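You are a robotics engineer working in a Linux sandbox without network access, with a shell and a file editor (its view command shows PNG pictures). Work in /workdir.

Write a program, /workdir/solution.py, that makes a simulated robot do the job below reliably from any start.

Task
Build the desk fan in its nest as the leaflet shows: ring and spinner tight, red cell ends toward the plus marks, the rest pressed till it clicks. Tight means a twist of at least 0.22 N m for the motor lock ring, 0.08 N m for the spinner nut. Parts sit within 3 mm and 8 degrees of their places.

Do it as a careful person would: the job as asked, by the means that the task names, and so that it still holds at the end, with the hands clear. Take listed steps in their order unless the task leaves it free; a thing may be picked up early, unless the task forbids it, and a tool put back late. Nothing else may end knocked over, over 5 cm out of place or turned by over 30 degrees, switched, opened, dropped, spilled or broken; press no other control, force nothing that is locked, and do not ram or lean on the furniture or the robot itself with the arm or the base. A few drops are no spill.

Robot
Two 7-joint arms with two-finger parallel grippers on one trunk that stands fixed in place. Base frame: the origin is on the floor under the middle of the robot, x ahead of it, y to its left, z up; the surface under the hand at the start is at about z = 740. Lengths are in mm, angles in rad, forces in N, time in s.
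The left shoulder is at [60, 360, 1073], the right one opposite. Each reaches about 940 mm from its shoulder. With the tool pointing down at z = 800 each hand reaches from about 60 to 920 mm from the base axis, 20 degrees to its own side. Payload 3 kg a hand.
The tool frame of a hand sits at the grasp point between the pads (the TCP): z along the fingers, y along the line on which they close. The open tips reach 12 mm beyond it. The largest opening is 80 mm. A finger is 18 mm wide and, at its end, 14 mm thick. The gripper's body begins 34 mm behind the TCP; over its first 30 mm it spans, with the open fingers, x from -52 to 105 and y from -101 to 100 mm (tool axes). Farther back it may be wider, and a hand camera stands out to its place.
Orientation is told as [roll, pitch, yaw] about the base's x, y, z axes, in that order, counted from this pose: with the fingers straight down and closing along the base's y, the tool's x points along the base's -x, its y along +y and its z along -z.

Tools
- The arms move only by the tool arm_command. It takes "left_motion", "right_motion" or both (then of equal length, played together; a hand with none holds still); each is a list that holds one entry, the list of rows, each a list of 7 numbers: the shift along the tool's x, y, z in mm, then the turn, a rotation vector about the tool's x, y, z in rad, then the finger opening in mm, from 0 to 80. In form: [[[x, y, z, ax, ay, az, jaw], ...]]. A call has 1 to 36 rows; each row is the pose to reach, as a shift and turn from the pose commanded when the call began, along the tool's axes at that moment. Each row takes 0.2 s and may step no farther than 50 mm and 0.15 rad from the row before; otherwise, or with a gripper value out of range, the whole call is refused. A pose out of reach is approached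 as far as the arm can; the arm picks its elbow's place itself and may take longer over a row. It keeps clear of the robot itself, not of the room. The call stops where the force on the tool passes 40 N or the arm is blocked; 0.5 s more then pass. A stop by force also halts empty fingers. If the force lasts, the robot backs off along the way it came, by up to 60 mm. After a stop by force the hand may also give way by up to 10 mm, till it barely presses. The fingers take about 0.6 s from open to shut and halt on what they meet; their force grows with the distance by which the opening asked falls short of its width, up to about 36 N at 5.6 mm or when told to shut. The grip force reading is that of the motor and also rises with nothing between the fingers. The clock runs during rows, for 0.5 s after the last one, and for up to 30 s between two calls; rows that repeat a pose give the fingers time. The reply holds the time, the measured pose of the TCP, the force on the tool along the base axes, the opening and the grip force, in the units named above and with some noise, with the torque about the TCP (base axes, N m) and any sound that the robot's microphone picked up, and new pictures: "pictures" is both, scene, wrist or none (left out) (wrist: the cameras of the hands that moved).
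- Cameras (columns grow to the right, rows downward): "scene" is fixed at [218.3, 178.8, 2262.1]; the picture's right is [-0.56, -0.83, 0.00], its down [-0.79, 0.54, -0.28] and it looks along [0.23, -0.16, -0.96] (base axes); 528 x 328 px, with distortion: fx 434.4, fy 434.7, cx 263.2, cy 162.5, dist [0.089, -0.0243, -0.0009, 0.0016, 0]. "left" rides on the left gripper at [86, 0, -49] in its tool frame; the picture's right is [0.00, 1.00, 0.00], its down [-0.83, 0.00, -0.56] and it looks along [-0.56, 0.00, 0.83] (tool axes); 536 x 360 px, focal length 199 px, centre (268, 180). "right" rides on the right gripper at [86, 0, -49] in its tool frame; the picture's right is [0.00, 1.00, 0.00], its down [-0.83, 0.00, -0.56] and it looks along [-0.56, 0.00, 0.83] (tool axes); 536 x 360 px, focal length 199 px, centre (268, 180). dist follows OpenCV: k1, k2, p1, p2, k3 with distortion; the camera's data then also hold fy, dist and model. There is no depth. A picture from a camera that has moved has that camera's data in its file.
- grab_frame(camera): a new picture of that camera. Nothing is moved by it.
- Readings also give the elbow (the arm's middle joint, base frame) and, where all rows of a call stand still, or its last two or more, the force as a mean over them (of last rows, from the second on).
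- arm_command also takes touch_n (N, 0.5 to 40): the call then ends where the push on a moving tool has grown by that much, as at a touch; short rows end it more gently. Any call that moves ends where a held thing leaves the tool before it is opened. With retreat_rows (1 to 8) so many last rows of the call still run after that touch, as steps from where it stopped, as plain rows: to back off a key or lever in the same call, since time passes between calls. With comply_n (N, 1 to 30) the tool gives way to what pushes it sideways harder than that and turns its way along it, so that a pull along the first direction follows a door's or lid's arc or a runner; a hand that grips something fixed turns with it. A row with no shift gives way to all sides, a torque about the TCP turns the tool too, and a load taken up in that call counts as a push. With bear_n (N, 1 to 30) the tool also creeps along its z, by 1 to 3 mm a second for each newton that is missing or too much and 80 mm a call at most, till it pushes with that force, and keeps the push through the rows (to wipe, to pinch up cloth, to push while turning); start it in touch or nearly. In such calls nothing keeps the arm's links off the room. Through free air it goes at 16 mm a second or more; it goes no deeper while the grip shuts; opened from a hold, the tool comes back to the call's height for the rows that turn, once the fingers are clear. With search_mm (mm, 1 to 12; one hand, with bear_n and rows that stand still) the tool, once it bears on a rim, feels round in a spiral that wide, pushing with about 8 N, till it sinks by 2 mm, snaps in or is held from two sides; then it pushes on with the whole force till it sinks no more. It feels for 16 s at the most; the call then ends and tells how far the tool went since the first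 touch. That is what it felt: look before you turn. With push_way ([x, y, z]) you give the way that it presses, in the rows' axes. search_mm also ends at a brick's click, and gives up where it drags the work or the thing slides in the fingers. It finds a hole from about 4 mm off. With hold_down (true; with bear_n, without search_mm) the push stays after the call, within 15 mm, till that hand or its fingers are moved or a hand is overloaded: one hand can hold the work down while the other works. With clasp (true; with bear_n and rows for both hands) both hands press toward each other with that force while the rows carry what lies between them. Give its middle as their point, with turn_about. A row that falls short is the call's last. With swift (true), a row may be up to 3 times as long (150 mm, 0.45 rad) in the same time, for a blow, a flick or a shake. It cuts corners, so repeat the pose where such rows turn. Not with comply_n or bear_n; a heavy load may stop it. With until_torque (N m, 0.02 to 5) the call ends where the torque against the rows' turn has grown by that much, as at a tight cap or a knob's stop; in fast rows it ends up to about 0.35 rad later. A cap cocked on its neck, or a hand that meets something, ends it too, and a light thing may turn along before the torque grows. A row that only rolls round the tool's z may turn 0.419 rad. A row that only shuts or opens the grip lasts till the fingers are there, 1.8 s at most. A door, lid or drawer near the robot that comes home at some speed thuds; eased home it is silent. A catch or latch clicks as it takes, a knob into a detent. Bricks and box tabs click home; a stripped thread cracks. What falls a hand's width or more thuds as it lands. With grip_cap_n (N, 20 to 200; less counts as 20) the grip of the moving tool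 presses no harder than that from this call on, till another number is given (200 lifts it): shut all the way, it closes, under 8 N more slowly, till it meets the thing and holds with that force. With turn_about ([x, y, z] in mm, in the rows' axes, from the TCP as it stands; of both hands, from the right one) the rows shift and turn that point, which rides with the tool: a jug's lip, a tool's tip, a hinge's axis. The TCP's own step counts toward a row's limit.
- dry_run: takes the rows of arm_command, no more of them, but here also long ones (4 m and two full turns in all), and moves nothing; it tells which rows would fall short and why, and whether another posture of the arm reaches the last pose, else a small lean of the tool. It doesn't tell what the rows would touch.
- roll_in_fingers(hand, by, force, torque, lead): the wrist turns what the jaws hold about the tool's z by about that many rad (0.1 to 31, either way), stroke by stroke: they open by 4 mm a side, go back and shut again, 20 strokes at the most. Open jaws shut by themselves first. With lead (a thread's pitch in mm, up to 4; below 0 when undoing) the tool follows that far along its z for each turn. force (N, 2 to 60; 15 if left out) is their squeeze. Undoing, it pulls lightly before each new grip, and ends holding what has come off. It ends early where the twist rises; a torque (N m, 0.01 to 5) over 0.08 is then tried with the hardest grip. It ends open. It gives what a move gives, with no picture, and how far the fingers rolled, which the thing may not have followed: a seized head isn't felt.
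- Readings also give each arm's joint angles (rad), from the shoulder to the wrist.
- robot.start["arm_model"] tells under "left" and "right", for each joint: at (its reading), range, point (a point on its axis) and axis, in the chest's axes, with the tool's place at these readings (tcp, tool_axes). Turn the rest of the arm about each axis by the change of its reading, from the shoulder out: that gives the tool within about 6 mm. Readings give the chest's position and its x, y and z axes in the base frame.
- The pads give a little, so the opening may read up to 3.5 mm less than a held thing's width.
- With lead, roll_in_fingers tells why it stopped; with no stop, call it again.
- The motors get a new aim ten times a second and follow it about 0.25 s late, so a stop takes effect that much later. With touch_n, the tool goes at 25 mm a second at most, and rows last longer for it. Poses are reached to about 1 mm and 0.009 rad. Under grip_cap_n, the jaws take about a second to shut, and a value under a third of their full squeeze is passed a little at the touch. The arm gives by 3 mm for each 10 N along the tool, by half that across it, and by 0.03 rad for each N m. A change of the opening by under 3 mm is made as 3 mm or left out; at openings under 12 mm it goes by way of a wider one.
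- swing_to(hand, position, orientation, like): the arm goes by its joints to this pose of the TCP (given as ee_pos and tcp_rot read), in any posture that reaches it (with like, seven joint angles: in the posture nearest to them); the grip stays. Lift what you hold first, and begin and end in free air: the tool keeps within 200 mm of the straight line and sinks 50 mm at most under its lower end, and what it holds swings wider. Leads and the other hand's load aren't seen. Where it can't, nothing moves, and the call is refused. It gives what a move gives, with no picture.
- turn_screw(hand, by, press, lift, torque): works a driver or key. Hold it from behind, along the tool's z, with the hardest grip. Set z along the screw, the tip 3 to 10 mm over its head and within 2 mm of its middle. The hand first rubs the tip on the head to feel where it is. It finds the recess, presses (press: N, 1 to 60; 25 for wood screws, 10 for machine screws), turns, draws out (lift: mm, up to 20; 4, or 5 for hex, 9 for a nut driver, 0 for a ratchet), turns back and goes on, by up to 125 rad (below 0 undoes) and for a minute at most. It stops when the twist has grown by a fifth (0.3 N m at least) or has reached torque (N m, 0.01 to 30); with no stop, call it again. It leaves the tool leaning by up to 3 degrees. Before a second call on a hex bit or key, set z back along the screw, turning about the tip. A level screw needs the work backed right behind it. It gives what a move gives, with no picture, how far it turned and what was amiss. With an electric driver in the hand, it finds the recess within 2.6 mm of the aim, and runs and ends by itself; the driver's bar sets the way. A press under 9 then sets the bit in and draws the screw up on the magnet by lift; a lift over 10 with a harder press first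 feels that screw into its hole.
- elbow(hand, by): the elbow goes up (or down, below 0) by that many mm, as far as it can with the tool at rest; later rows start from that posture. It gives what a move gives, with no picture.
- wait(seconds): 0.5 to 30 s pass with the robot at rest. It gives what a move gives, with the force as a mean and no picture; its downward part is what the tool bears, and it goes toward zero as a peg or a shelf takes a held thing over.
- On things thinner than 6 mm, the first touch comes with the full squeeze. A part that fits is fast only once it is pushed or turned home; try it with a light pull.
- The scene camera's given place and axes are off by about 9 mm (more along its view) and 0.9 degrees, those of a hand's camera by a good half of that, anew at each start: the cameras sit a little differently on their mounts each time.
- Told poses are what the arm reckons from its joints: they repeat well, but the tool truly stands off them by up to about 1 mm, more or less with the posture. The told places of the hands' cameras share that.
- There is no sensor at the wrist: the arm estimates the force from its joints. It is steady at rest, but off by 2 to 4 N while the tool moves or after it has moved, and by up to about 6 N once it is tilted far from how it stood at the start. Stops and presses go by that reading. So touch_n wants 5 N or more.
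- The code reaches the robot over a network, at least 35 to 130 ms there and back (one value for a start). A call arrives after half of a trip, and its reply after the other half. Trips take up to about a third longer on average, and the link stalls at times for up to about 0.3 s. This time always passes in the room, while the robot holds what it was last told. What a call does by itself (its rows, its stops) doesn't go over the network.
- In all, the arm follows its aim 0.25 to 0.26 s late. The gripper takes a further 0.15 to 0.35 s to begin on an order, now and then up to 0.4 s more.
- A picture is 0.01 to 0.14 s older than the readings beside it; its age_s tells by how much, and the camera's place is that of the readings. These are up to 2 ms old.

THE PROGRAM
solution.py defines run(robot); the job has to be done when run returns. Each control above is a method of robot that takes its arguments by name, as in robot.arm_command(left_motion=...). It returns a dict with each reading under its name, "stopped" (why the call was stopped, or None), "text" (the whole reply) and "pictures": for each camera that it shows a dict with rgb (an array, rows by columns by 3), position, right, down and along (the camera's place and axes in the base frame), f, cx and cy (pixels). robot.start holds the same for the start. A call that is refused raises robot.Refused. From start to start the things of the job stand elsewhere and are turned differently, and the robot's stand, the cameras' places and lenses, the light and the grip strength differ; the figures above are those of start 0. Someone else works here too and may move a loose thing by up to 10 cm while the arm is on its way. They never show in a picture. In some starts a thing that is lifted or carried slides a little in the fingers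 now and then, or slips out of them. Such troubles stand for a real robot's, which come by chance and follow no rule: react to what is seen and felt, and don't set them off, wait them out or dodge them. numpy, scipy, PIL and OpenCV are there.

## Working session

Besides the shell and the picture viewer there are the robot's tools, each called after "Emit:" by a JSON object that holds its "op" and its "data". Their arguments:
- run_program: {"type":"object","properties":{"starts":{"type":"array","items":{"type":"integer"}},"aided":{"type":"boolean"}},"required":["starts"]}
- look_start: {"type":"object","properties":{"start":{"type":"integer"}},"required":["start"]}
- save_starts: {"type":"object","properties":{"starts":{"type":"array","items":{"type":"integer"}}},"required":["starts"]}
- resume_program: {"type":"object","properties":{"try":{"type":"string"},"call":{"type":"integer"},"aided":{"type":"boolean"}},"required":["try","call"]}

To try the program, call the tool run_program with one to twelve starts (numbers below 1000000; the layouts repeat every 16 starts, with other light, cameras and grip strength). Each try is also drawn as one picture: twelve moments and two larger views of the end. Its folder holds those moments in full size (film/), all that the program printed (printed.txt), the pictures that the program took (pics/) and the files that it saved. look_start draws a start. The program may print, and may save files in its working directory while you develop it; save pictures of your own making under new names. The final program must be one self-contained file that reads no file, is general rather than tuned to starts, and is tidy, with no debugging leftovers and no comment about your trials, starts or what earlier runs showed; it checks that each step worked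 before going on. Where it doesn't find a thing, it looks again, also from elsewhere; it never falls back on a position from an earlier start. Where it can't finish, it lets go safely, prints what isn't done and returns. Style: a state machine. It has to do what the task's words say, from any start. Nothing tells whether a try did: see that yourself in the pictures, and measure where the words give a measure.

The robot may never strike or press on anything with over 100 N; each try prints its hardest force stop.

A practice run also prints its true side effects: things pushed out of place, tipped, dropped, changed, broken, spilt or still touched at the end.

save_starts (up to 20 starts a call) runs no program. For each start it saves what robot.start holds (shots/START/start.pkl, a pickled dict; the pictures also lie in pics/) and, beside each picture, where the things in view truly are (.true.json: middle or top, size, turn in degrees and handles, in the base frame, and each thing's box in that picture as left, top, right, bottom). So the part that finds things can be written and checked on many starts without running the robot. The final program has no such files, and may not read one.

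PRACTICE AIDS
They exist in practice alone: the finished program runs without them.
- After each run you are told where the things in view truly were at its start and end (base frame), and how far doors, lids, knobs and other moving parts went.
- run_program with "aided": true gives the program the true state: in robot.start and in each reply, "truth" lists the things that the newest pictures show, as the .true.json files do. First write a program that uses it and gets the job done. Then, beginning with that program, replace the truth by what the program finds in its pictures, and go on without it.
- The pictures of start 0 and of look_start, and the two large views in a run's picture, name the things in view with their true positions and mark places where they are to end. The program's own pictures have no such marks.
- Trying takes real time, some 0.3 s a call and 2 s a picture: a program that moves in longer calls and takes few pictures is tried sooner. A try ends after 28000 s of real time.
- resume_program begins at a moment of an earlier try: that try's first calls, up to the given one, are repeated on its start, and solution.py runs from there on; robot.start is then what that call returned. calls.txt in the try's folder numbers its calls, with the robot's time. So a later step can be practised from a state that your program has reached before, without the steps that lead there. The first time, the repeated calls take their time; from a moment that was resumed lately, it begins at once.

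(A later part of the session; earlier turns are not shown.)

```bash
cd /workdir; cat src/p1k_kit.py src/p3_map.py src/p4_plan.py
```

```text
# ---------------------------------------------------------------------------------------------
# The kit
# ---------------------------------------------------------------------------------------------

class Colour(Enum):
    """Ranges of log(red / green), of log(blue / green), and of brightness over the table's."""
    GREEN = (-1.8, -0.27), (-0.6, -0.115), (0, 2.2)
    TEAL = (-1.8, -0.3), (-0.115, -0.005), (0, 9)
    SKY = (-0.8, -0.25), (-0.005, 0.2), (0.5, 9)
    BLUE = (-2.5, -0.15), (0.2, 2), (0, 9)
    MINT = (-0.3, -0.1), (-0.115, 0.12), (1.45, 9)
    PINK = (0.14, 0.68), (-0.08, 0.22), (0, 9)
    RED = (0.68, 3), (-0.2, 0.7), (0, 9)
    ORANGE = (0.3, 1.5), (-3, -0.2), (0, 9)
    GOLD = (-0.22, 0.3), (-3, -0.2), (0, 9)
    BLACK = (-1.8, 0.17), (-0.6, 0.25), (0, 0.5)
    DARK = (-0.27, 0.14), (-0.2, 0.25), (0, 1.65)
    PALE = (-0.25, 0.14), (-0.2, 0.2), (1.45, 9)


GREEN, TEAL, SKY, BLUE, MINT, PINK, RED, ORANGE, GOLD, BLACK, DARK, PALE = Colour


@dataclass(frozen=True, eq=False)
class Patch:
    """A convex piece of a part that stands out in pictures."""
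    corners: np.ndarray
    colours: tuple = ()     # none for a hole, which is darker than what is round it
    facing: tuple = None    # the side from which a flat piece is seen
    filled: bool = True     # whether it has these colours throughout
    edged: bool = True      # whether they end at its outline


def face(radius, z, *colours):
    return Patch(lathe((radius, z)), colours, UP, edged=False)


def hole(radius, z, facing=UP, x=0.0, y=0.0):
    return Patch(lathe((radius, z), x=x, y=y), facing=facing, filled=False)


@dataclass(frozen=True)
class Grip:
    """A way to take a part."""
    width: float            # between the pads
    tip: float              # height of the fingertips over the part's underside
    flats: float = None     # tool yaw, from the part's own, that closes on its sides; None is any
    along: tuple = (0.0,)   # how far from its middle the TCP may be, across the closing line
    fits: bool = True       # whether the part can be fitted from this grip, or only moved
    cost: float = 0.0
    skew: float = 0.0       # the pads come askew by this angle and turn the part as they shut


@dataclass(frozen=True, eq=False)
class Kind:
    """A kind of part as it rests on the table."""
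    name: str
    half: tuple             # half length and half width of its footprint
    tall: float
    symmetry: float         # it is the same after this turn; 0 if it is round
    grips: tuple
    looks: tuple            # its patches; it is sought by the first
    fallen: int = 0         # quarter turns that it lies from upright

    @property
    def radius(self):
        return float(np.hypot(*self.half)) if self.half[0] != self.half[1] else self.half[0] + 22 * (self is GUARD)


def round_grips(width, tip):
    """The usual grip on a round part, and those for one that stands close to something."""
    return (Grip(width, tip), Grip(width, tip, along=(-4.0, 4.0), cost=1.0),
            Grip(width, tip + 4.5, along=(0.0, -4.0, 4.0), fits=False, cost=1.5))


def threaded_grips(width, tip, higher):
    return Grip(width, tip), Grip(width, higher, along=(0.0, -4.0, 4.0), fits=False, cost=1.0)


def lying(profile):
    """A turned shape with its axis along x, resting on its side."""
    return lathe(*profile)[:, [2, 1, 0]] + max(r for r, _ in profile) * UP


FOOT = -124.0               # the middle of the fan's foot, in x from its hub
CORNERS = tuple(product((61.5, -61.5), repeat=2))
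MOTOR_CAN = np.clip(lathe((17, 0), (17, 25)), (-14, -17, 0), (14, 17, 25))
MOTOR_BUSH = Patch(lathe((5, 25), (5, 29)), (GOLD,), filled=False)

MOTOR = Kind("fan motor", (14, 17), 58, PI,
             (Grip(28, 17, PI / 2), Grip(34, 17, 0.0, fits=False), Grip(6, 40, fits=False, cost=1.0)),
             (Patch(MOTOR_CAN[32:], (PALE, GOLD, DARK), UP), MOTOR_BUSH))
RING = Kind("motor lock ring", (26.5, 26.5), 20, 0, threaded_grips(52.5, 6, 12),
            (Patch(lathe((26.3, 0), (26.3, 20)), (DARK, BLACK)), hole(8.3, 20), hole(22.5, 0, -UP)))
PROPELLER = Kind("fan propeller", (61, 61), 21, 0, (Grip(32, 15.5),),
                 (Patch(lathe((59, 11)), (SKY, MINT), edged=False),
                  face(16, 21, SKY, MINT), hole(3.2, 21)))
NUT = Kind("spinner nut", (13, 13), 14, 0, threaded_grips(26, 4, 8),
           (Patch(lathe((12.8, 0), (12.8, 12), (11.5, 14)), (ORANGE, GOLD)), hole(3.3, 0, -UP)))
GUARD = Kind("front guard", (74, 74), 46, PI / 2, (Grip(42, 32),),
             (Patch(lathe((74, 0), (74, 8), (70, 16), (65, 20), (47, 29), (21, 40)), (PINK,), filled=False),
              *(Patch(lathe((9, 0), (9, 4), x=x, y=y), (PINK,), filled=False) for x, y in CORNERS),
              *(hole(3.7, 4, x=x, y=y) for x, y in CORNERS)))
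CAP = Kind("retaining cap", (8, 8), 13, 0, round_grips(16, 3),
           (Patch(lathe((8, 0), (8, 12), (7.2, 13)), (DARK, BLACK)), face(5, 13, DARK, PALE), hole(3.5, 0, -UP)))
CENTRE_CAP = Kind("centre cap", (15, 15), 9.5, 0, round_grips(30, 2.5)[:2],
                  (Patch(lathe((15, 0), (15, 7), (13.5, 9.5)), (PALE, DARK), filled=False),
                   face(9, 9.5, PALE), hole(10.5, 9.5), hole(4.5, 0, -UP)))
CELL = Kind("battery cell", (32.5, 9), 18, 2 * PI,
            (Grip(18, 6, 0.0), Grip(18, 6, 0.0, (0.0, -12.0, 12.0, -22.0, 22.0), False),
             Grip(65, 5, PI / 2, fits=False, cost=1.0),
             *(Grip(18, 6, 0.0, (0.0, -12.0, 12.0), False, 3.0, skew) for skew in (-0.45, 0.45))),
            (Patch(lying(((9, -32.5), (9, 31.5))), (BLUE, SKY, PINK, RED)),
             Patch(lying(((9, 22), (9, 31.5))), (PINK, RED), filled=False)))
BOARD = Kind("speed board", (21, 16), 32, PI, (Grip(6, 15), Grip(6, 21, fits=False, cost=1.0)),
             (Patch(lattice((-6.5, 6.5), (-6.5, 6.5), (2, 12)), (BLUE, SKY), filled=False),
              *(Patch(lathe((4.3, 2), x=x), (GOLD,), UP, filled=False) for x in (-16, 16))))
COVER = Kind("foot cover", (100, 24), 20, PI,
             (Grip(48, 13, 0.0, (68.0,)), Grip(48, 10, 0.0, (0.0, -30.0, 30.0, -62.0, 62.0), False)),
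             (Patch(lattice((-99.8, 99.8), (-23.8, 23.8), (0, 20)), (PINK,)), hole(4, 20)))
KNOB = Kind("speed knob", (12, 12), 15, 0, round_grips(24, 4),
            (Patch(lathe((11.8, 0), (11.8, 13.5), (10.8, 15)), (TEAL, MINT)), hole(3.2, 0, -UP)))
HOLDER = Kind("cell holder", (36, 26), 10, PI, (), (Patch(lattice((-36, 36), (-26, 26), (0, 6)), (DARK, BLACK)),))


def toppled(kind, quarters, roll=0.0, looks=None):
    """A part as it rests after quarter turns that first bring its top toward x."""
    looks = looks or [patch for patch in kind.looks if patch.edged]
    rot = Rotation.from_rotvec([0, quarters * PI / 2, 0]).as_matrix() @ spin(roll)
    body = looks[0].corners @ rot.T
    low, high = body.min(axis=0), body.max(axis=0)
    pose = Pose(-at_height((low + high) / 2, low[2]), rot)
    looks = tuple(replace(patch, corners=pose.point(patch.corners),
                          facing=None if patch.facing is None else rot @ patch.facing) for patch in looks)
    half, tall = np.round((high - low)[:2] / 2, 1), high[2] - low[2]
    grip = Grip(2 * half[1], max(2.0, tall / 2 - 7), 0.0 if quarters == 1 else None, fits=False)
    return Kind(kind.name, tuple(half), tall, 2 * PI if quarters == 1 else 0, (grip,), looks, quarters)


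MOTOR_SIDE = (Patch(MOTOR_CAN, (PALE, DARK), edged=False),     # its ends and its underside mirror the table
              Patch(MOTOR_CAN, (PALE, DARK), filled=False), MOTOR_BUSH,
              Patch(lathe((3, 29), (3, 58)), (PALE, DARK), filled=False))
KINDS = (MOTOR, RING, PROPELLER, NUT, GUARD, CAP, CENTRE_CAP, CELL, BOARD, COVER, KNOB, HOLDER,
         *(toppled(MOTOR, 1, roll, MOTOR_SIDE) for roll in (0, PI / 2)),
         *(toppled(kind, quarters) for kind in (RING, NUT, CAP, CENTRE_CAP, KNOB) for quarters in (1, 2)))


@dataclass(eq=False)
class Part:
    kind: Kind
    pose: Pose
    evidence: float = 1.0

    def covers(self, point, margin):
        offset = abs(self.pose.local(point)[:2])
        if self.kind.half[0] == self.kind.half[1]:
            return np.linalg.norm(offset) < self.kind.half[0] + margin
        return all(offset < np.add(self.kind.half, margin))


# ---------------------------------------------------------------------------------------------
# The map's grid
# ---------------------------------------------------------------------------------------------

CELL_SIZE = 2.5
MAP_CORNER = np.array([150.0, -800.0])
MAP_SHAPE = (400, 680)


def cells(points):
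    index = np.rint((np.asarray(points)[..., :2] - MAP_CORNER) / CELL_SIZE).astype(int)
    return np.clip(index, 0, np.array(MAP_SHAPE) - 1)


def cell_point(index):
    return np.insert(np.asarray(index) * CELL_SIZE + MAP_CORNER, 2, TABLE, axis=-1)


GRID = cell_point(np.moveaxis(np.indices(MAP_SHAPE), 0, -1))


# ---------------------------------------------------------------------------------------------
# Room for the hand
# ---------------------------------------------------------------------------------------------

HAND_BODY = np.vstack([
    lattice(np.linspace(-19, 19, 5), np.linspace(-100, 100, 21), -35),
    lattice((-23, 23), np.linspace(-103, 103, 21), (-42, -53, -64, -75)),
    lattice((-53, -42, -31), np.linspace(-20, 20, 5), (-47, -62, -77)),
    lattice(np.linspace(30, 104, 9), np.linspace(-18, 18, 5), -44),
    lattice(114, (-18, 0, 18), -68),
    lathe((55, -110), (55, -200))[::2], lathe((94, -122))])
FINGER = np.vstack([lattice((-9, -3, 3, 9), (0, 7, 14), TIP), lattice((-9, 0, 9), (15,), -4),
                    lattice((-10, 0, 10), (20,), -14), lattice((-11, 0, 11), (26,), -25)])


def finger_points(jaw):
    finger = FINGER + [0, jaw / 2, 0]
    return np.vstack([finger, finger * [1, -1, 1]])


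def post(radius, tall, x=0.0, y=0.0):
    return (x, y, 0, 0, radius, tall)


def slab(x0, x1, half_width, tall, y=0.0):
    return ((x0 + x1) / 2, y, (x1 - x0) / 2, half_width, 0, tall)


DOME = ((74.5, 8), (72, 14), (69, 18), (64, 22), (56, 26), (47, 30), (35, 33), (21.5, 40), (4, 46))


def bulk(kind):
    """A part as upright blocks: x, y, half length, half width, rounding, height."""
    if kind is GUARD:
        return [*(post(*ring) for ring in DOME), *(post(10, 4, x, y) for x, y in CORNERS)]
    if kind is MOTOR:
        return [slab(-14, 14, 17, 25), post(5, 58)]
    if kind is BOARD:
        return [slab(-21, 21, 16, 12), post(3, 32)]
    if kind.half[0] == kind.half[1]:
        return [post(kind.half[0], kind.tall)]
    return [slab(-kind.half[0], kind.half[0], kind.half[1], kind.tall)]


def fan_bulk(done):
    """The nest and the fan, as far as the steps `done` have built it."""
    blocks = [slab(-165, 70, 115, 6), slab(FOOT - 24, FOOT + 24, 100, 16), slab(FOOT - 12, FOOT + 12, 12, 26, -88),
              slab(FOOT - 12, FOOT + 12, 12, 26, 88), slab(FOOT + 25, 0, 19, 40), post(74.5, 46),
              *(slab(-158, -90, 10, 15, y) for y in (-72, 72)), slab(FOOT - 10, FOOT + 10, 110, 15),
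              *(post(10, 46, x, y) for x, y in CORNERS), *(post(3.5, 59, x, y) for x, y in CORNERS)]
    for step in done:
        if step.kind is GUARD:
            blocks += [(*block[:5], block[5] + step.seat) for block in bulk(GUARD)]
        elif step.kind is CELL:
            blocks.append(slab(FOOT - 9, FOOT + 9, 32.5, step.seat + CELL.tall, step.place[1]))
        elif step.kind is COVER:
            blocks.append(slab(FOOT - 24, FOOT + 24, 100, step.seat + COVER.tall))
        else:
            radius = 3 if step.kind in (MOTOR, BOARD) else step.kind.half[0]
            blocks.append(post(radius, step.seat + step.kind.tall, *step.place))
    return blocks


class Clutter:
    """Things that are no part of the kit, as layers: their tops, and each cell's distance from them."""

    def __init__(self, heights=np.zeros(MAP_SHAPE)):
        levels = (0, 14, 30, 45, 60, 78, 98, 118, 145, 175, 205, 240, 270)
        layers = [(top, heights > floor) for floor, top in zip(levels, levels[1:]) if (heights > floor).any()]
        self.tops = [top for top, _ in layers]
        self.gaps = np.zeros((*MAP_SHAPE, len(layers)), np.float32)
        for index, (_, layer) in enumerate(layers):
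            self.gaps[..., index] = ndimage.distance_transform_edt(~layer) * CELL_SIZE


class Terrain:
    """What stands on the table."""

    def __init__(self, clutter, fan, done, parts):
        self.clutter = clutter
        rows = []
        for pose, blocks in [(fan, fan_bulk(done))] + [(part.pose, bulk(part.kind)) for part in parts]:
            for x, y, *shape in blocks:
                rows.append([*pose.point([x, y, 0])[:2], np.cos(pose.yaw), np.sin(pose.yaw), *shape])
        self.blocks = np.array(rows)
        self.tops = np.r_[self.blocks[:, 7], clutter.tops]

    def gaps(self, points):
        """The level distance from each point to each thing."""
        x, y, cos, sin, length, width, rounding, _ = self.blocks.T
        dx, dy = points[:, :1] - x, points[:, 1:2] - y
        along, across = abs(dx * cos + dy * sin), abs(dy * cos - dx * sin)
        beyond = np.hypot(np.maximum(along - length, 0), np.maximum(across - width, 0))
        return np.hstack([np.maximum(beyond - rounding, 0), self.clutter.gaps[tuple(cells(points).T)]])

    def clearance(self, points):
        over = np.maximum(points[:, 2:] - TABLE - self.tops, 0)
        return float(np.hypot(self.gaps(points), over).min())

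    def crowding(self, tool, jaw=None):
        """0 for a hand with room round it, more for a tight spot, infinite if it would touch."""
        points = tool.point(HAND_BODY)
        body = min(self.clearance(points), points[:, 2].min() - TABLE)
        fingers = np.inf if jaw is None else self.clearance(tool.point(finger_points(jaw)))
        if body < 2 or fingers < 1.5:
            return np.inf
        return 5 * max(0, 1 - body / 14) ** 2 + 4 * max(0, 1 - fingers / 7) ** 2

    def highest(self, start, end, radius):
        """The top of whatever lies within `radius` of a line."""
        near = self.gaps(np.linspace(start, end, 60)).min(axis=0) < radius
        return float(self.tops[near].max(initial=0))


# ---------------------------------------------------------------------------------------------
# Choosing grips
# ---------------------------------------------------------------------------------------------

@dataclass
class Plan:
    """How a hand takes a part, and where it puts it: in its place, or down for another grip."""
    arm: Arm
    part: Part
    grip: Grip
    tool: Pose
    jaw: float
    cost: float
    goal: Pose = None
    final: bool = True

    def moved_to(self, pose):
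        """The tool's pose with the part at this one."""
        squared = self.part.pose.turned(self.grip.skew * UP, self.tool.pos)
        return pose.then(squared.inverse().then(self.tool))


PITCHES = (0.0, -0.13, 0.13, -0.24, 0.26, 0.45, 0.65)
TIPPING = (-0.5, 0.85)      # the farthest that the hand can pitch with its fingertips on the table
TURNS = wrap(np.arange(24) * PI / 12)


def effort(arm, tool):
    """The strain of coming down to a pose."""
    return arm.strain(tool) + arm.strain(tool.raised(50))


def picks(arms, part, terrain, pitches=PITCHES, fitting=False):
    """The ways in which a part can be taken, easiest first."""
    found = []
    for grip in part.kind.grips:
        if fitting and not grip.fits:
            continue
        yaws = part.pose.yaw + (TURNS if grip.flats is None else grip.flats + grip.skew + np.array([0, PI]))
        span = grip.width + 25 * abs(grip.skew)
        for pitch in pitches:
            lift = grip.tip + TIP * np.cos(pitch) + 9 * abs(np.sin(pitch))
            for yaw, along in ((yaw, along) for yaw in yaws for along in grip.along):
                tool = tool_at(part.pose.pos + lift * UP + along * heading(yaw - grip.skew), yaw, pitch)
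                efforts = [effort(arm, tool) for arm in arms]
                if min(efforts) == np.inf:
                    continue
                jaw = min(80.0, span + 16)
                crowding = terrain.crowding(tool, jaw)
                if crowding > 0:
                    crowding, jaw = min((crowding, jaw), (terrain.crowding(tool, span + 8) + 0.5, span + 8))
                cost = crowding + grip.cost + 8 * abs(pitch) + abs(along) / 60
                found += [Plan(arm, part, grip, tool, jaw, cost + extra + arm.failures ** 2 / 4)
                          for arm, extra in zip(arms, efforts) if cost + extra < np.inf]
    return sorted(found, key=lambda plan: plan.cost)


def place_of(step, fan, turn=0.0):
    return fan.then(Pose(np.array([*step.place, step.seat]), spin(step.turn + turn)))


def stance_cost(plan, step, tool, terrain):
    """How well a tool pose suits a step."""
    cost = effort(plan.arm, tool) + (1.0 if step.thread else 0.2) * abs(plan.arm.wrist_turn(tool))
    if cost == np.inf:
        return cost
    if step.place == (0, 0):
        return cost + terrain.crowding(tool)
    return cost + 0.5 * terrain.crowding(tool.raised(6 if step.lean else 0), plan.grip.width + LET_GO)


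def fitting_plan(arms, part, step, fans, terrain):
    """The easiest way to take the part straight to its place, or None."""
    kind, best, stances = part.kind, None, {}
    turns = np.arange(0, 2 * PI - 0.01, kind.symmetry) if kind.symmetry else TURNS
    for pick in picks(arms, part, terrain, PITCHES[:1 if step.thread else 5], fitting=True):
        if best and pick.cost > best.cost:
            break
        arm, fan = pick.arm, fans[pick.arm]
        for turn in turns:
            goal = place_of(step, fan, turn)
            goal = goal.turned(-step.lean * fan.rot[:, 1], goal.pos + kind.tall / 2 * UP)
            end = pick.moved_to(goal)
            key = (arm, *np.round(end.rot[:, 0], 2), *np.round(end.pos / 3))
            if key not in stances:
                stances[key] = stance_cost(pick, step, end, terrain)
            cost = pick.cost + stances[key] + 0.15 * abs(arm.wrist_turn(end) - arm.wrist_turn(pick.tool))
            if cost < (best.cost if best else np.inf):
                best = replace(pick, goal=goal, cost=cost)
    return best


def righting_plan(arms, part, terrain):
    """The easiest way to tip a fallen part most of a quarter turn toward upright, or None."""
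    ways = []
    for pick in picks(arms, part, terrain, TIPPING):
        end = tool_at(pick.tool.pos, tool_yaw(pick.tool), sum(TIPPING) - tool_pitch(pick.tool))
        goal = end.then(pick.tool.inverse().then(part.pose))
        drop = TABLE - np.vstack([end.point(FINGER), goal.point(part.kind.looks[0].corners)])[:, 2].min()
        cost = pick.cost + effort(pick.arm, end.raised(drop)) + terrain.crowding(end.raised(drop), pick.jaw)
        if cost < np.inf and (part.kind.fallen == 2 or goal.rot[2, 0] > 0):
            ways.append(replace(pick, goal=goal.raised(drop), cost=cost, final=False))
    return min(ways, key=lambda way: way.cost, default=None)


def onward_plan(arms, part, step, fans, terrain):
    return righting_plan(arms, part, terrain) if part.kind.fallen else fitting_plan(arms, part, step, fans, terrain)


def free_spots(arms, part, terrain, table):
    """Places on the table with room for the part and the hand, best first."""
    spots = cell_point(np.argwhere(table[::8, ::8]) * 8)
    room = terrain.gaps(spots).min(axis=1) - part.kind.radius
    ranked = []
    for spot, spare in zip(spots[room > 15], room[room > 15]):
        strain = min(arm.strain(tool_at(spot + 20 * UP, arm.azimuth(spot))) for arm in arms)
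        if strain < np.inf:
            ranked.append((strain + apart(spot, part.pose.pos) / 400 + max(0, 90 - spare) / 30, spot))
    return sorted(ranked, key=lambda entry: entry[0])


def relay_plan(arms, part, step, fans, terrain, table):
    """A way to move the part to a free spot from where it can be taken to its place, or None."""
    kind = part.kind
    options = picks(arms, part, terrain)
    options = [pick for arm in arms for pick in [pick for pick in options if pick.arm is arm][:6]]
    places = {arm: place_of(step, fans[arm]).pos + 25 * UP for arm in arms}
    fitters = [arm for arm in arms if arm.strain(tool_at(places[arm], arm.azimuth(places[arm]))) < 2] or arms
    best, tried = None, 0
    for spot_cost, spot in free_spots(fitters, part, terrain, table):
        if not options or tried == 30 or best and (tried >= 4 or spot_cost > best.cost):
            break
        ways = []
        for pick, turn in ((pick, turn) for pick in options for turn in TURNS[::2]):
            goal = Pose(spot, spin(part.pose.yaw + turn))
            end = pick.moved_to(goal)
            cost = pick.cost + spot_cost + effort(pick.arm, end) + 0.15 * abs(turn)
            if cost < np.inf:
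                cost += terrain.crowding(end, min(80.0, pick.grip.width + 16))
                ways.append(replace(pick, goal=goal, cost=cost, final=False))
        onward = {}
        for way in sorted(ways, key=lambda way: way.cost):
            if way.cost >= (best.cost if best else np.inf):
                break
            key = round(way.goal.yaw, 2) if kind.symmetry else 0
            if key not in onward:
                onward[key] = onward_plan(fitters, Part(kind, way.goal), step, fans, terrain)
                if onward[key] and way.cost + onward[key].cost < (best.cost if best else np.inf):
                    best = replace(way, cost=way.cost + onward[key].cost)
        tried += bool(onward)
    return best


def best_plan(arms, part, step, fans, terrain, table):
    """The part goes straight to its place, unless it is much easier by way of a free spot."""
    plan = onward_plan(arms, part, step, fans, terrain)
    if plan is None or plan.cost > 7:
        relay = relay_plan(arms, part, step, fans, terrain, table)
        if relay and (plan is None or relay.cost + 4 < plan.cost):
            return relay
    return plan


def pressing_pose(arm, spot, yaws, terrain):
    """The easiest pose in which the fingertips, or their lower edge, lie on a spot."""
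    tools = []
    for yaw, pitch in product(yaws, PITCHES[:5]):
        rot = tool_at(spot, yaw, pitch).rot
        tools.append(Pose(spot - rot @ [-8 * np.sign(pitch), 0, TIP], rot))
    return min(tools, key=lambda tool: effort(arm, tool) + terrain.crowding(tool) + 12 * abs(tool_pitch(tool))
               + 0.2 * abs(arm.turn_to(tool)))
```

```bash
cd /workdir; cat src/p6_view.py; cat dev/trace.py; cat tmp/t_c.py; cat dev/sum.py; ls runs | tail -5; ls runs/$(ls runs | tail -1) | head -30
```

```text
# ---------------------------------------------------------------------------------------------
# Pictures
# ---------------------------------------------------------------------------------------------

def sample(image, pixels):
    """The image's values at these pixels; beyond its border they repeat."""
    flat = np.asarray(pixels, np.float32).reshape(-1, pixels.shape[-2], 2)
    values = cv2.remap(image, flat, None, cv2.INTER_LINEAR, borderMode=cv2.BORDER_REPLICATE)
    return values.reshape(pixels.shape[:-1] + image.shape[2:])


def blur(image, sigma):
    return cv2.GaussianBlur(image, (0, 0), sigma)


def summit(values, index):
    """Where, to a fraction of a step, a row of values peaks beside this index."""
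    if not 0 < index < len(values) - 1:
        return float(index)
    before, top, after = values[index - 1:index + 2]
    return index + float(np.clip(0.5 * (before - after) / min(before - 2 * top + after, -1e-9), -0.5, 0.5))


class View:
    """A picture from a hand's camera."""

    def __init__(self, arm):
        picture = arm.link.reply["pictures"][arm.side]
        self.arm, self.tool, self.opening = arm, arm.pose, arm.opening
        self.rgb = picture["rgb"].astype(np.float32)
        self.focal, self.centre = picture["f"], np.array([picture["cx"], picture["cy"]])
        axes = np.column_stack([picture[name] for name in ("right", "down", "along")])
        self.told = Pose(np.array(picture["position"], float), Rotation.from_matrix(axes).as_matrix())
        self.open = self.unmasked()
        self.masks = {}

    @property
    def camera(self):
        return self.told.then(self.arm.mount)

    def project(self, points, camera=None):
        local = (camera or self.camera).local(points)
        return self.centre + self.focal * local[..., :2] / np.maximum(local[..., 2:], 1)

    def cast(self, pixels, z):
        """The points at this height that the pixels show."""
        camera = self.camera
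        rays = np.insert((np.asarray(pixels) - self.centre) / self.focal, 2, 1, axis=-1) @ camera.rot.T
        return camera.pos + rays * (z - camera.pos[2]) / np.minimum(rays[..., 2:], -1e-3)

    def unmasked(self):
        """The pixels that the hand's own fingers leave free."""
        mask = np.zeros(self.rgb.shape[:2], np.uint8)
        mask[2:-10, 2:-2] = 1
        for piece, side in product(FINGER_PIECES, (1, -1)):
            corners = self.project(self.tool.point((piece + [0, self.opening / 2, 0]) * [1, side, 1]))
            cv2.fillConvexPoly(mask, cv2.convexHull(np.clip(corners, -2000, 2000).astype(np.int32)), 0)
        return mask

    def shows(self, pixels):
        column, row = np.moveaxis(np.rint(np.clip(pixels, 0, np.array(self.open.shape[::-1]) - 1)).astype(int), -1, 0)
        return self.open[row, column] > 0

    @cached_property
    def tones(self):
        """Each pixel in the terms of Colour."""
        smooth = blur(self.rgb, 0.7) / self.arm.white
        logs = np.log(smooth + 4)
        red, blue = logs[..., 0] - logs[..., 1], logs[..., 2] - logs[..., 1]
        table = smooth[(red < -0.35) & (blue < -0.14) & (self.open > 0), 1]
        return red, blue, smooth.max(axis=2) / (np.median(table) if len(table) > 500 else 85)

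    def mask(self, colours):
        """1 for the pixels that have one of these colours."""
        if colours not in self.masks:
            self.masks[colours] = np.any([
                np.all([(low <= tone) & (tone < high) for tone, (low, high) in zip(self.tones, colour.value)], axis=0)
                for colour in colours], axis=0).astype(np.float32)
        return self.masks[colours]

    def field(self, patch):
        """An image that is higher by about 1 inside the patch than outside."""
        return self.mask(patch.colours) if patch.colours else 4 * self.channels["dark"]

    @cached_property
    def channels(self):
        """Redness, yellowness and darkness, for finding the fan's marks."""
        red, green, blue = np.log(np.moveaxis(self.rgb, -1, 0) + 12)
        return {"red": red - green, "yellow": (red + green) / 2 - blue, "dark": -(red + green) / 2}


FINGER_PIECES = (np.vstack([lattice((-10, 10), (0, 16), 13), lattice((-10, 10), (0, 19), -12)]),
                 np.vstack([lattice((-11, 11), (7, 19), -8), lattice((-13, 13), (12, 31), -24),
                            lattice((-14, 14), (10, 31), -40)]))


# ---------------------------------------------------------------------------------------------
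# The fan's marks
# ---------------------------------------------------------------------------------------------

@dataclass(frozen=True)
class Mark:
    """Paint or metal that lies flat in the fan's body."""
    point: tuple
    channel: str
    bars: tuple             # the half sizes of the rectangles that it is made of, and their offset in y

    def template(self, grain, reach=9):
        x, y = np.mgrid[-reach:reach + grain / 2:grain, -reach:reach + grain / 2:grain]
        cover = [np.clip((a - abs(x)) / grain + 0.5, 0, 1) * np.clip((b - abs(y - at)) / grain + 0.5, 0, 1)
                 for a, b, at in self.bars]
        return blur(np.max(cover, axis=0).astype(np.float32), 0.6 / grain)


PLUS_MARKS = tuple(Mark((FOOT, y, 8.8), "red", ((5.5, 1.2, 0), (1.2, 5.5, 0))) for y in (-73, 45))
MINUS_MARKS = tuple(Mark((FOOT, y, 8.8), "dark", ((5.5, 1.2, 0),)) for y in (-45, 73))
PADS = Mark((0, 0, 8.8), "yellow", ((2.5, 2, -6), (2.5, 2, 6)))
MARKS = (*PLUS_MARKS, *MINUS_MARKS, PADS)


def spot_mark(view, fan, mark, within):
    """The pixel at which a mark shows within so many mm of its place, and how well it matches."""
    grain, reach = 0.4, 9.2
    steps = np.arange(-round((reach + within) / grain), round((reach + within) / grain) + 1) * grain
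    pixels = view.project(fan.point(mark.point + lattice(steps, steps, 0)))
    flat = sample(view.channels[mark.channel], pixels.reshape(len(steps), len(steps), 2))
    match = cv2.matchTemplate(flat, mark.template(grain, reach), cv2.TM_CCOEFF_NORMED)
    row, column = np.unravel_index(match.argmax(), match.shape)
    shift = np.array([summit(match[:, column], row), summit(match[row], column)]) - (len(match) - 1) / 2
    found = mark.point + np.r_[shift * grain, 0]
    whole = view.shows(view.project(fan.point(found + lattice((-7, 0, 7), (-7, 0, 7), 0)))).all()
    return view.project(fan.point(found)), match.max() * whole


def find_fan(view):
    """The body's rough pose, from two plus marks that have their minus marks beside them, or None."""
    first, second = (np.array(mark.point) for mark in PLUS_MARKS)
    red = blur(view.channels["red"], 1.3) - blur(view.channels["red"], 4)
    pale = blur(view.rgb.min(axis=2), 5) > 1.6 * np.median(view.rgb.min(axis=2))
    peaks = (red == ndimage.maximum_filter(red, 9)) & (red > 0.03) & pale & (view.open > 0)
    best, best_match = None, 0.5
    for a, b in permutations(view.cast(np.argwhere(peaks)[:, ::-1], TABLE + first[2]), 2):
        if abs(apart(a, b) - apart(first, second)) < 8 and apart(a, view.camera.pos) < 300:
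            rot = spin(np.arctan2(a[0] - b[0], b[1] - a[1]))
            fan = Pose((a + b - rot @ (first + second)) / 2, rot)
            match = min(spot_mark(view, fan, mark, 3)[1] for mark in PLUS_MARKS + MINUS_MARKS)
            if match > best_match:
                best, best_match = fan, match
    return best


def measure_marks(views, fan, marks, within, calibrate=False):
    """The body's pose from its marks, or None; it may also find how the camera sits on its mount."""
    sightings = [(view, mark, pixel) for view, mark in product(views, marks)
                 for pixel, match in [spot_mark(view, fan, mark, within)] if match > 0.7]
    if len(sightings) < (8 if calibrate else 2):
        return None
    arm = views[0].arm

    def unpack(values):
        mount = Pose(values[3:6], Rotation.from_rotvec(values[6:] / 500).as_matrix()) if calibrate else arm.mount
        return Pose(fan.pos + [values[0], values[1], 0], spin(values[2] / 200) @ fan.rot), mount

    def misses(values):
        body, mount = unpack(values)
        gaps = [view.project(body.point(mark.point), view.told.then(mount)) - pixel for view, mark, pixel in sightings]
        return np.r_[np.ravel(gaps), values / (40 if calibrate else 3)]

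    result = least_squares(misses, np.zeros(9 if calibrate else 3), loss="soft_l1", f_scale=0.5)
    if np.median(abs(result.fun)) > 1.0:
        return None
    body, arm.mount = unpack(result.x)
    return body


def white_of(views, fan):
    """The tint in which a camera shows the grey nest plate."""
    shades = []
    for view in views:
        pixels = view.project(fan.point(lattice(np.arange(-84, 50, 6), (-108, -100, -92, 92, 100, 108), 6)))
        shades += list(sample(view.rgb, pixels)[view.shows(pixels)])
    shades = np.array([shade for shade in shades if shade.max() < 245]) + 1
    return np.median(shades / shades[:, 1:2], axis=0).astype(np.float32)





import sys, time, traceback, pickle
_call=Link.call
def call(self,control,**a):
    try: return _call(self,control,**a)
    finally:
        r=self.reply; h=a.get('hand') or ('left' if 'left_motion' in a else 'right')
        o={k:v for k,v in a.items() if not k.endswith('_motion') and k not in('hand','push_way','like','position','orientation')}
        n=len(a[h+'_motion'][0]) if h+'_motion' in a else 0
        extra=[l for l in r['text'].split('\n') if not l.startswith(('left_','right_','chest','clock','stops so','truth')) and 'joints allow' not in l and 'picture' not in l]
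        JOB.ncall+=1
        with open('trace.txt','a') as f:
            print(f"{JOB.ncall} {JOB.tag()} {h[0]} t={r['clock']} n={n} {o or ''} p={r[h+'_ee_pos']} r={r[h+'_tcp_rot']} F={r[h+'_ft_force']} Tz={r[h+'_torque'][2]} w={r[h+'_grip_width']} q3={r[h+'_joint angles'][2]}"
                  +(f" H={JOB.height():.1f}" if JOB.hold is not None and JOB.plan else ''),' | '.join(extra)[:400],file=f)
Link.call=call
_vinit=View.__init__
def vinit(s,arm):
    _vinit(s,arm); r=arm.link.reply
    rec={k:v for k,v in r.items() if k not in('pictures','text')}; pic=dict(r['pictures'][arm.side]); rgb=pic.pop('rgb')
    rec.update(pic=pic,hand=arm.side,tag=JOB.tag(),png=cv2.imencode('.png',rgb)[1],hold=None if JOB.hold is None else (JOB.hold.pos,JOB.hold.rot),ndone=len(JOB.done),ncall=JOB.ncall,
               fan=(JOB.fans[arm].pos,JOB.fans[arm].rot) if JOB.fans else None,part=JOB.plan and (JOB.plan.part.pose.pos,JOB.plan.part.pose.rot))
    with open('views.pkl','ab') as f: pickle.dump(rec,f)
View.__init__=vinit
_pp=pressing_pose
def pressing_pose(*a):
    t=_pp(*a); JOB.note('press at',np.round(t.pos,1),f'yaw {tool_yaw(t):.2f} pitch {tool_pitch(t):.2f}'); return t
class DevJob(Job):
    ncall=0; state='start'
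    def tag(s): return f"{s.state}:{s.step.kind.name.replace(' ','_') if len(s.done)<len(STEPS) else 'end'}"
    def note(s,*a):
        with open('trace.txt','a') as f: print('#',*a,file=f)
def _wrapstate(name):
    f=getattr(Job,name)
    def g(s):
        s.state=name; t=time.process_time()
        try: r=f(s)
        except Setback as e: s.note('SETBACK',name,e); raise
        if name=='choose' and r is not State.FINISH:
            p=s.plan; s.note('plan',p.part.kind.fallen,p.arm.side,'final' if p.final else 'RELAY',np.round(p.tool.pos),p.grip.width,p.jaw,f'yaw {tool_yaw(p.tool):.2f} pitch {tool_pitch(p.tool):.2f} ->',np.round(p.goal.pos),f'yaw {tool_yaw(p.moved_to(p.goal)):.2f} cost {p.cost:.1f} cpu {time.process_time()-t:.1f}')
        if name=='calibrate':
            cal={}
            for a in s.arms:
                cal[a.side]=(a.mount.pos,a.mount.rot); cal['fan'+a.side]=(s.fans[a].pos,s.fans[a].rot); cal['white'+a.side]=a.white
                s.note('cal',a.side,np.round(s.fans[a].pos,2),round(s.fans[a].yaw,4),np.round(a.mount.pos,1))
            pickle.dump(cal,open('cal.pkl','wb'))
        if name=='measure': a=s.plan.arm; s.note('fan',a.side,np.round(s.fans[a].pos[:2],2),round(s.fans[a].yaw,4),'goal',np.round(s.plan.goal.pos[:2],2))
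        if name=='survey': s.note('survey',[(p.kind.name[-6:],p.kind.fallen,*map(int,p.pose.pos[:2]),round(p.evidence,2)) for p in s.parts],f'cpu {time.process_time()-t:.1f}')
        return r
    setattr(DevJob,name,g)
for st in State: _wrapstate(st.name.lower())
def run(robot):
    global JOB
    JOB=DevJob(robot)
    try: JOB.run()
    except Exception: print(traceback.format_exc()[-900:])
    print('clock',JOB.link.reply['clock'],'calls',JOB.ncall)
import re,glob,sys,numpy as np
rows=[]
for f in sorted(glob.glob('/workdir/runs/02[589]_*/trace.txt')):
    L=open(f).read().split('\n'); fan=None
    for i,l in enumerate(L):
        m=re.match(r'# fan \w+ \[\s*([-\d.]+)\s+([-\d.]+)\s*\].*goal \[\s*([-\d.]+)\s+([-\d.]+)',l)
        if m: v=list(map(float,m.groups())); c=(int(np.sign(v[2]-v[0])),int(np.sign(v[3]-v[1])))
        if 'insert:retaining_cap' in l and "'bear_n': 11.5" in l:
            def P(l): return [np.array(eval(re.search(k+r'=(\[.*?\])',l).group(1))) for k in(' p',' r',' F')]+[float(re.search(r'H=([-\d.]+)',l).group(1))]
            a,b,d=P(L[i-2]),P(L[i-1]),P(l); e=np.array(eval(re.search(r' p=(\[.*?\])',L[i+1]).group(1)))
            click='t' if 'snap' in L[i-2] else '8' if 'snap' in L[i-1] else 'P' if 'snap' in l else '-'
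            out=np.array([*c,0])/2**.5
            rows.append((c,f[14:26],l.split()[2],click,a[3],b[3],d[3],(d[0]-b[0])@out,(d[2]-b[2])@out,d[2][2],round(a[1][1],2),e[2]-d[0][2]))
for c in sorted({r[0] for r in rows}):
    R=[r for r in rows if r[0]==c]; print(c,len(R),{k:sum(r[3]==k for r in R) for k in 't8P-'})
    for k in '8P-':
        X=np.array([r[4:] for r in R if r[3]==k])
        if len(X): print('  ',k,'Ht H8 HP',np.round(X[:,:3].mean(0),1),'drop',np.round(np.percentile(X[:,1]-X[:,2],[0,50,90,100]),1),'out',np.round(np.percentile(X[:,3],[0,50,100]),1),'dF',np.round(np.percentile(X[:,4],[0,50,100]),1),'rebound',np.round(np.percentile(X[:,7],[0,50,100]),1))
for r in rows:
    if r[3]=='-' or r[5]-r[6]>1.6: print(r[:4],np.round(r[4:],1))
import sys,re,glob
for d in sorted(sum([glob.glob('/workdir/runs/'+a+'*') for a in sys.argv[1:]],[])):
    out=[];cur=None
    for l in open(d+'/trace.txt'):
        if l.startswith('# SETBACK'): out.append('!!'+l[10:60].strip()); cur=None
        if l.startswith('# plan'):
            cur=None
            if 'RELAY' in l: out.append('R')
        m=re.match(r'\d+ (insert|press):(\S+) (.) .*bear_n\': ([\d.]+).* F=\[([^]]*)\]',l)
        if m:
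            key=m[1]+m[2]
            if key!=cur: out.append(('\n  ' if m[2] in('front_guard','centre_cap','speed_board') and m[1]=='insert' else ' ')+(m[2].split('_')[-1][:5]+m[3] if m[1]=='insert' else 'P')); cur=key
            h=re.search(r'H=(\S+)',l); F=[float(x) for x in m[5].split(',')]
            out.append((h[1] if h else m[4][:2]+'N')+('*' if 'snap' in l else '')+(f'(F{max(abs(F[0]),abs(F[1])):.0f})' if max(abs(F[0]),abs(F[1]))>7 and h else ''))
        if 'pop' in l: out.append('POP')
        if 'thud' in l: out.append('THUD')
        if 'limit at' in l or 'blocked' in l: out.append('FORCESTOP'+l.split()[0])
    print(d.split('/')[-1],*out)
029_start128
029_start129
029_start130
029_start131
029_start132
cal.pkl
calls.txt
film
film.png
pics
printed.txt
solution.py
trace.txt
views.pkl
```

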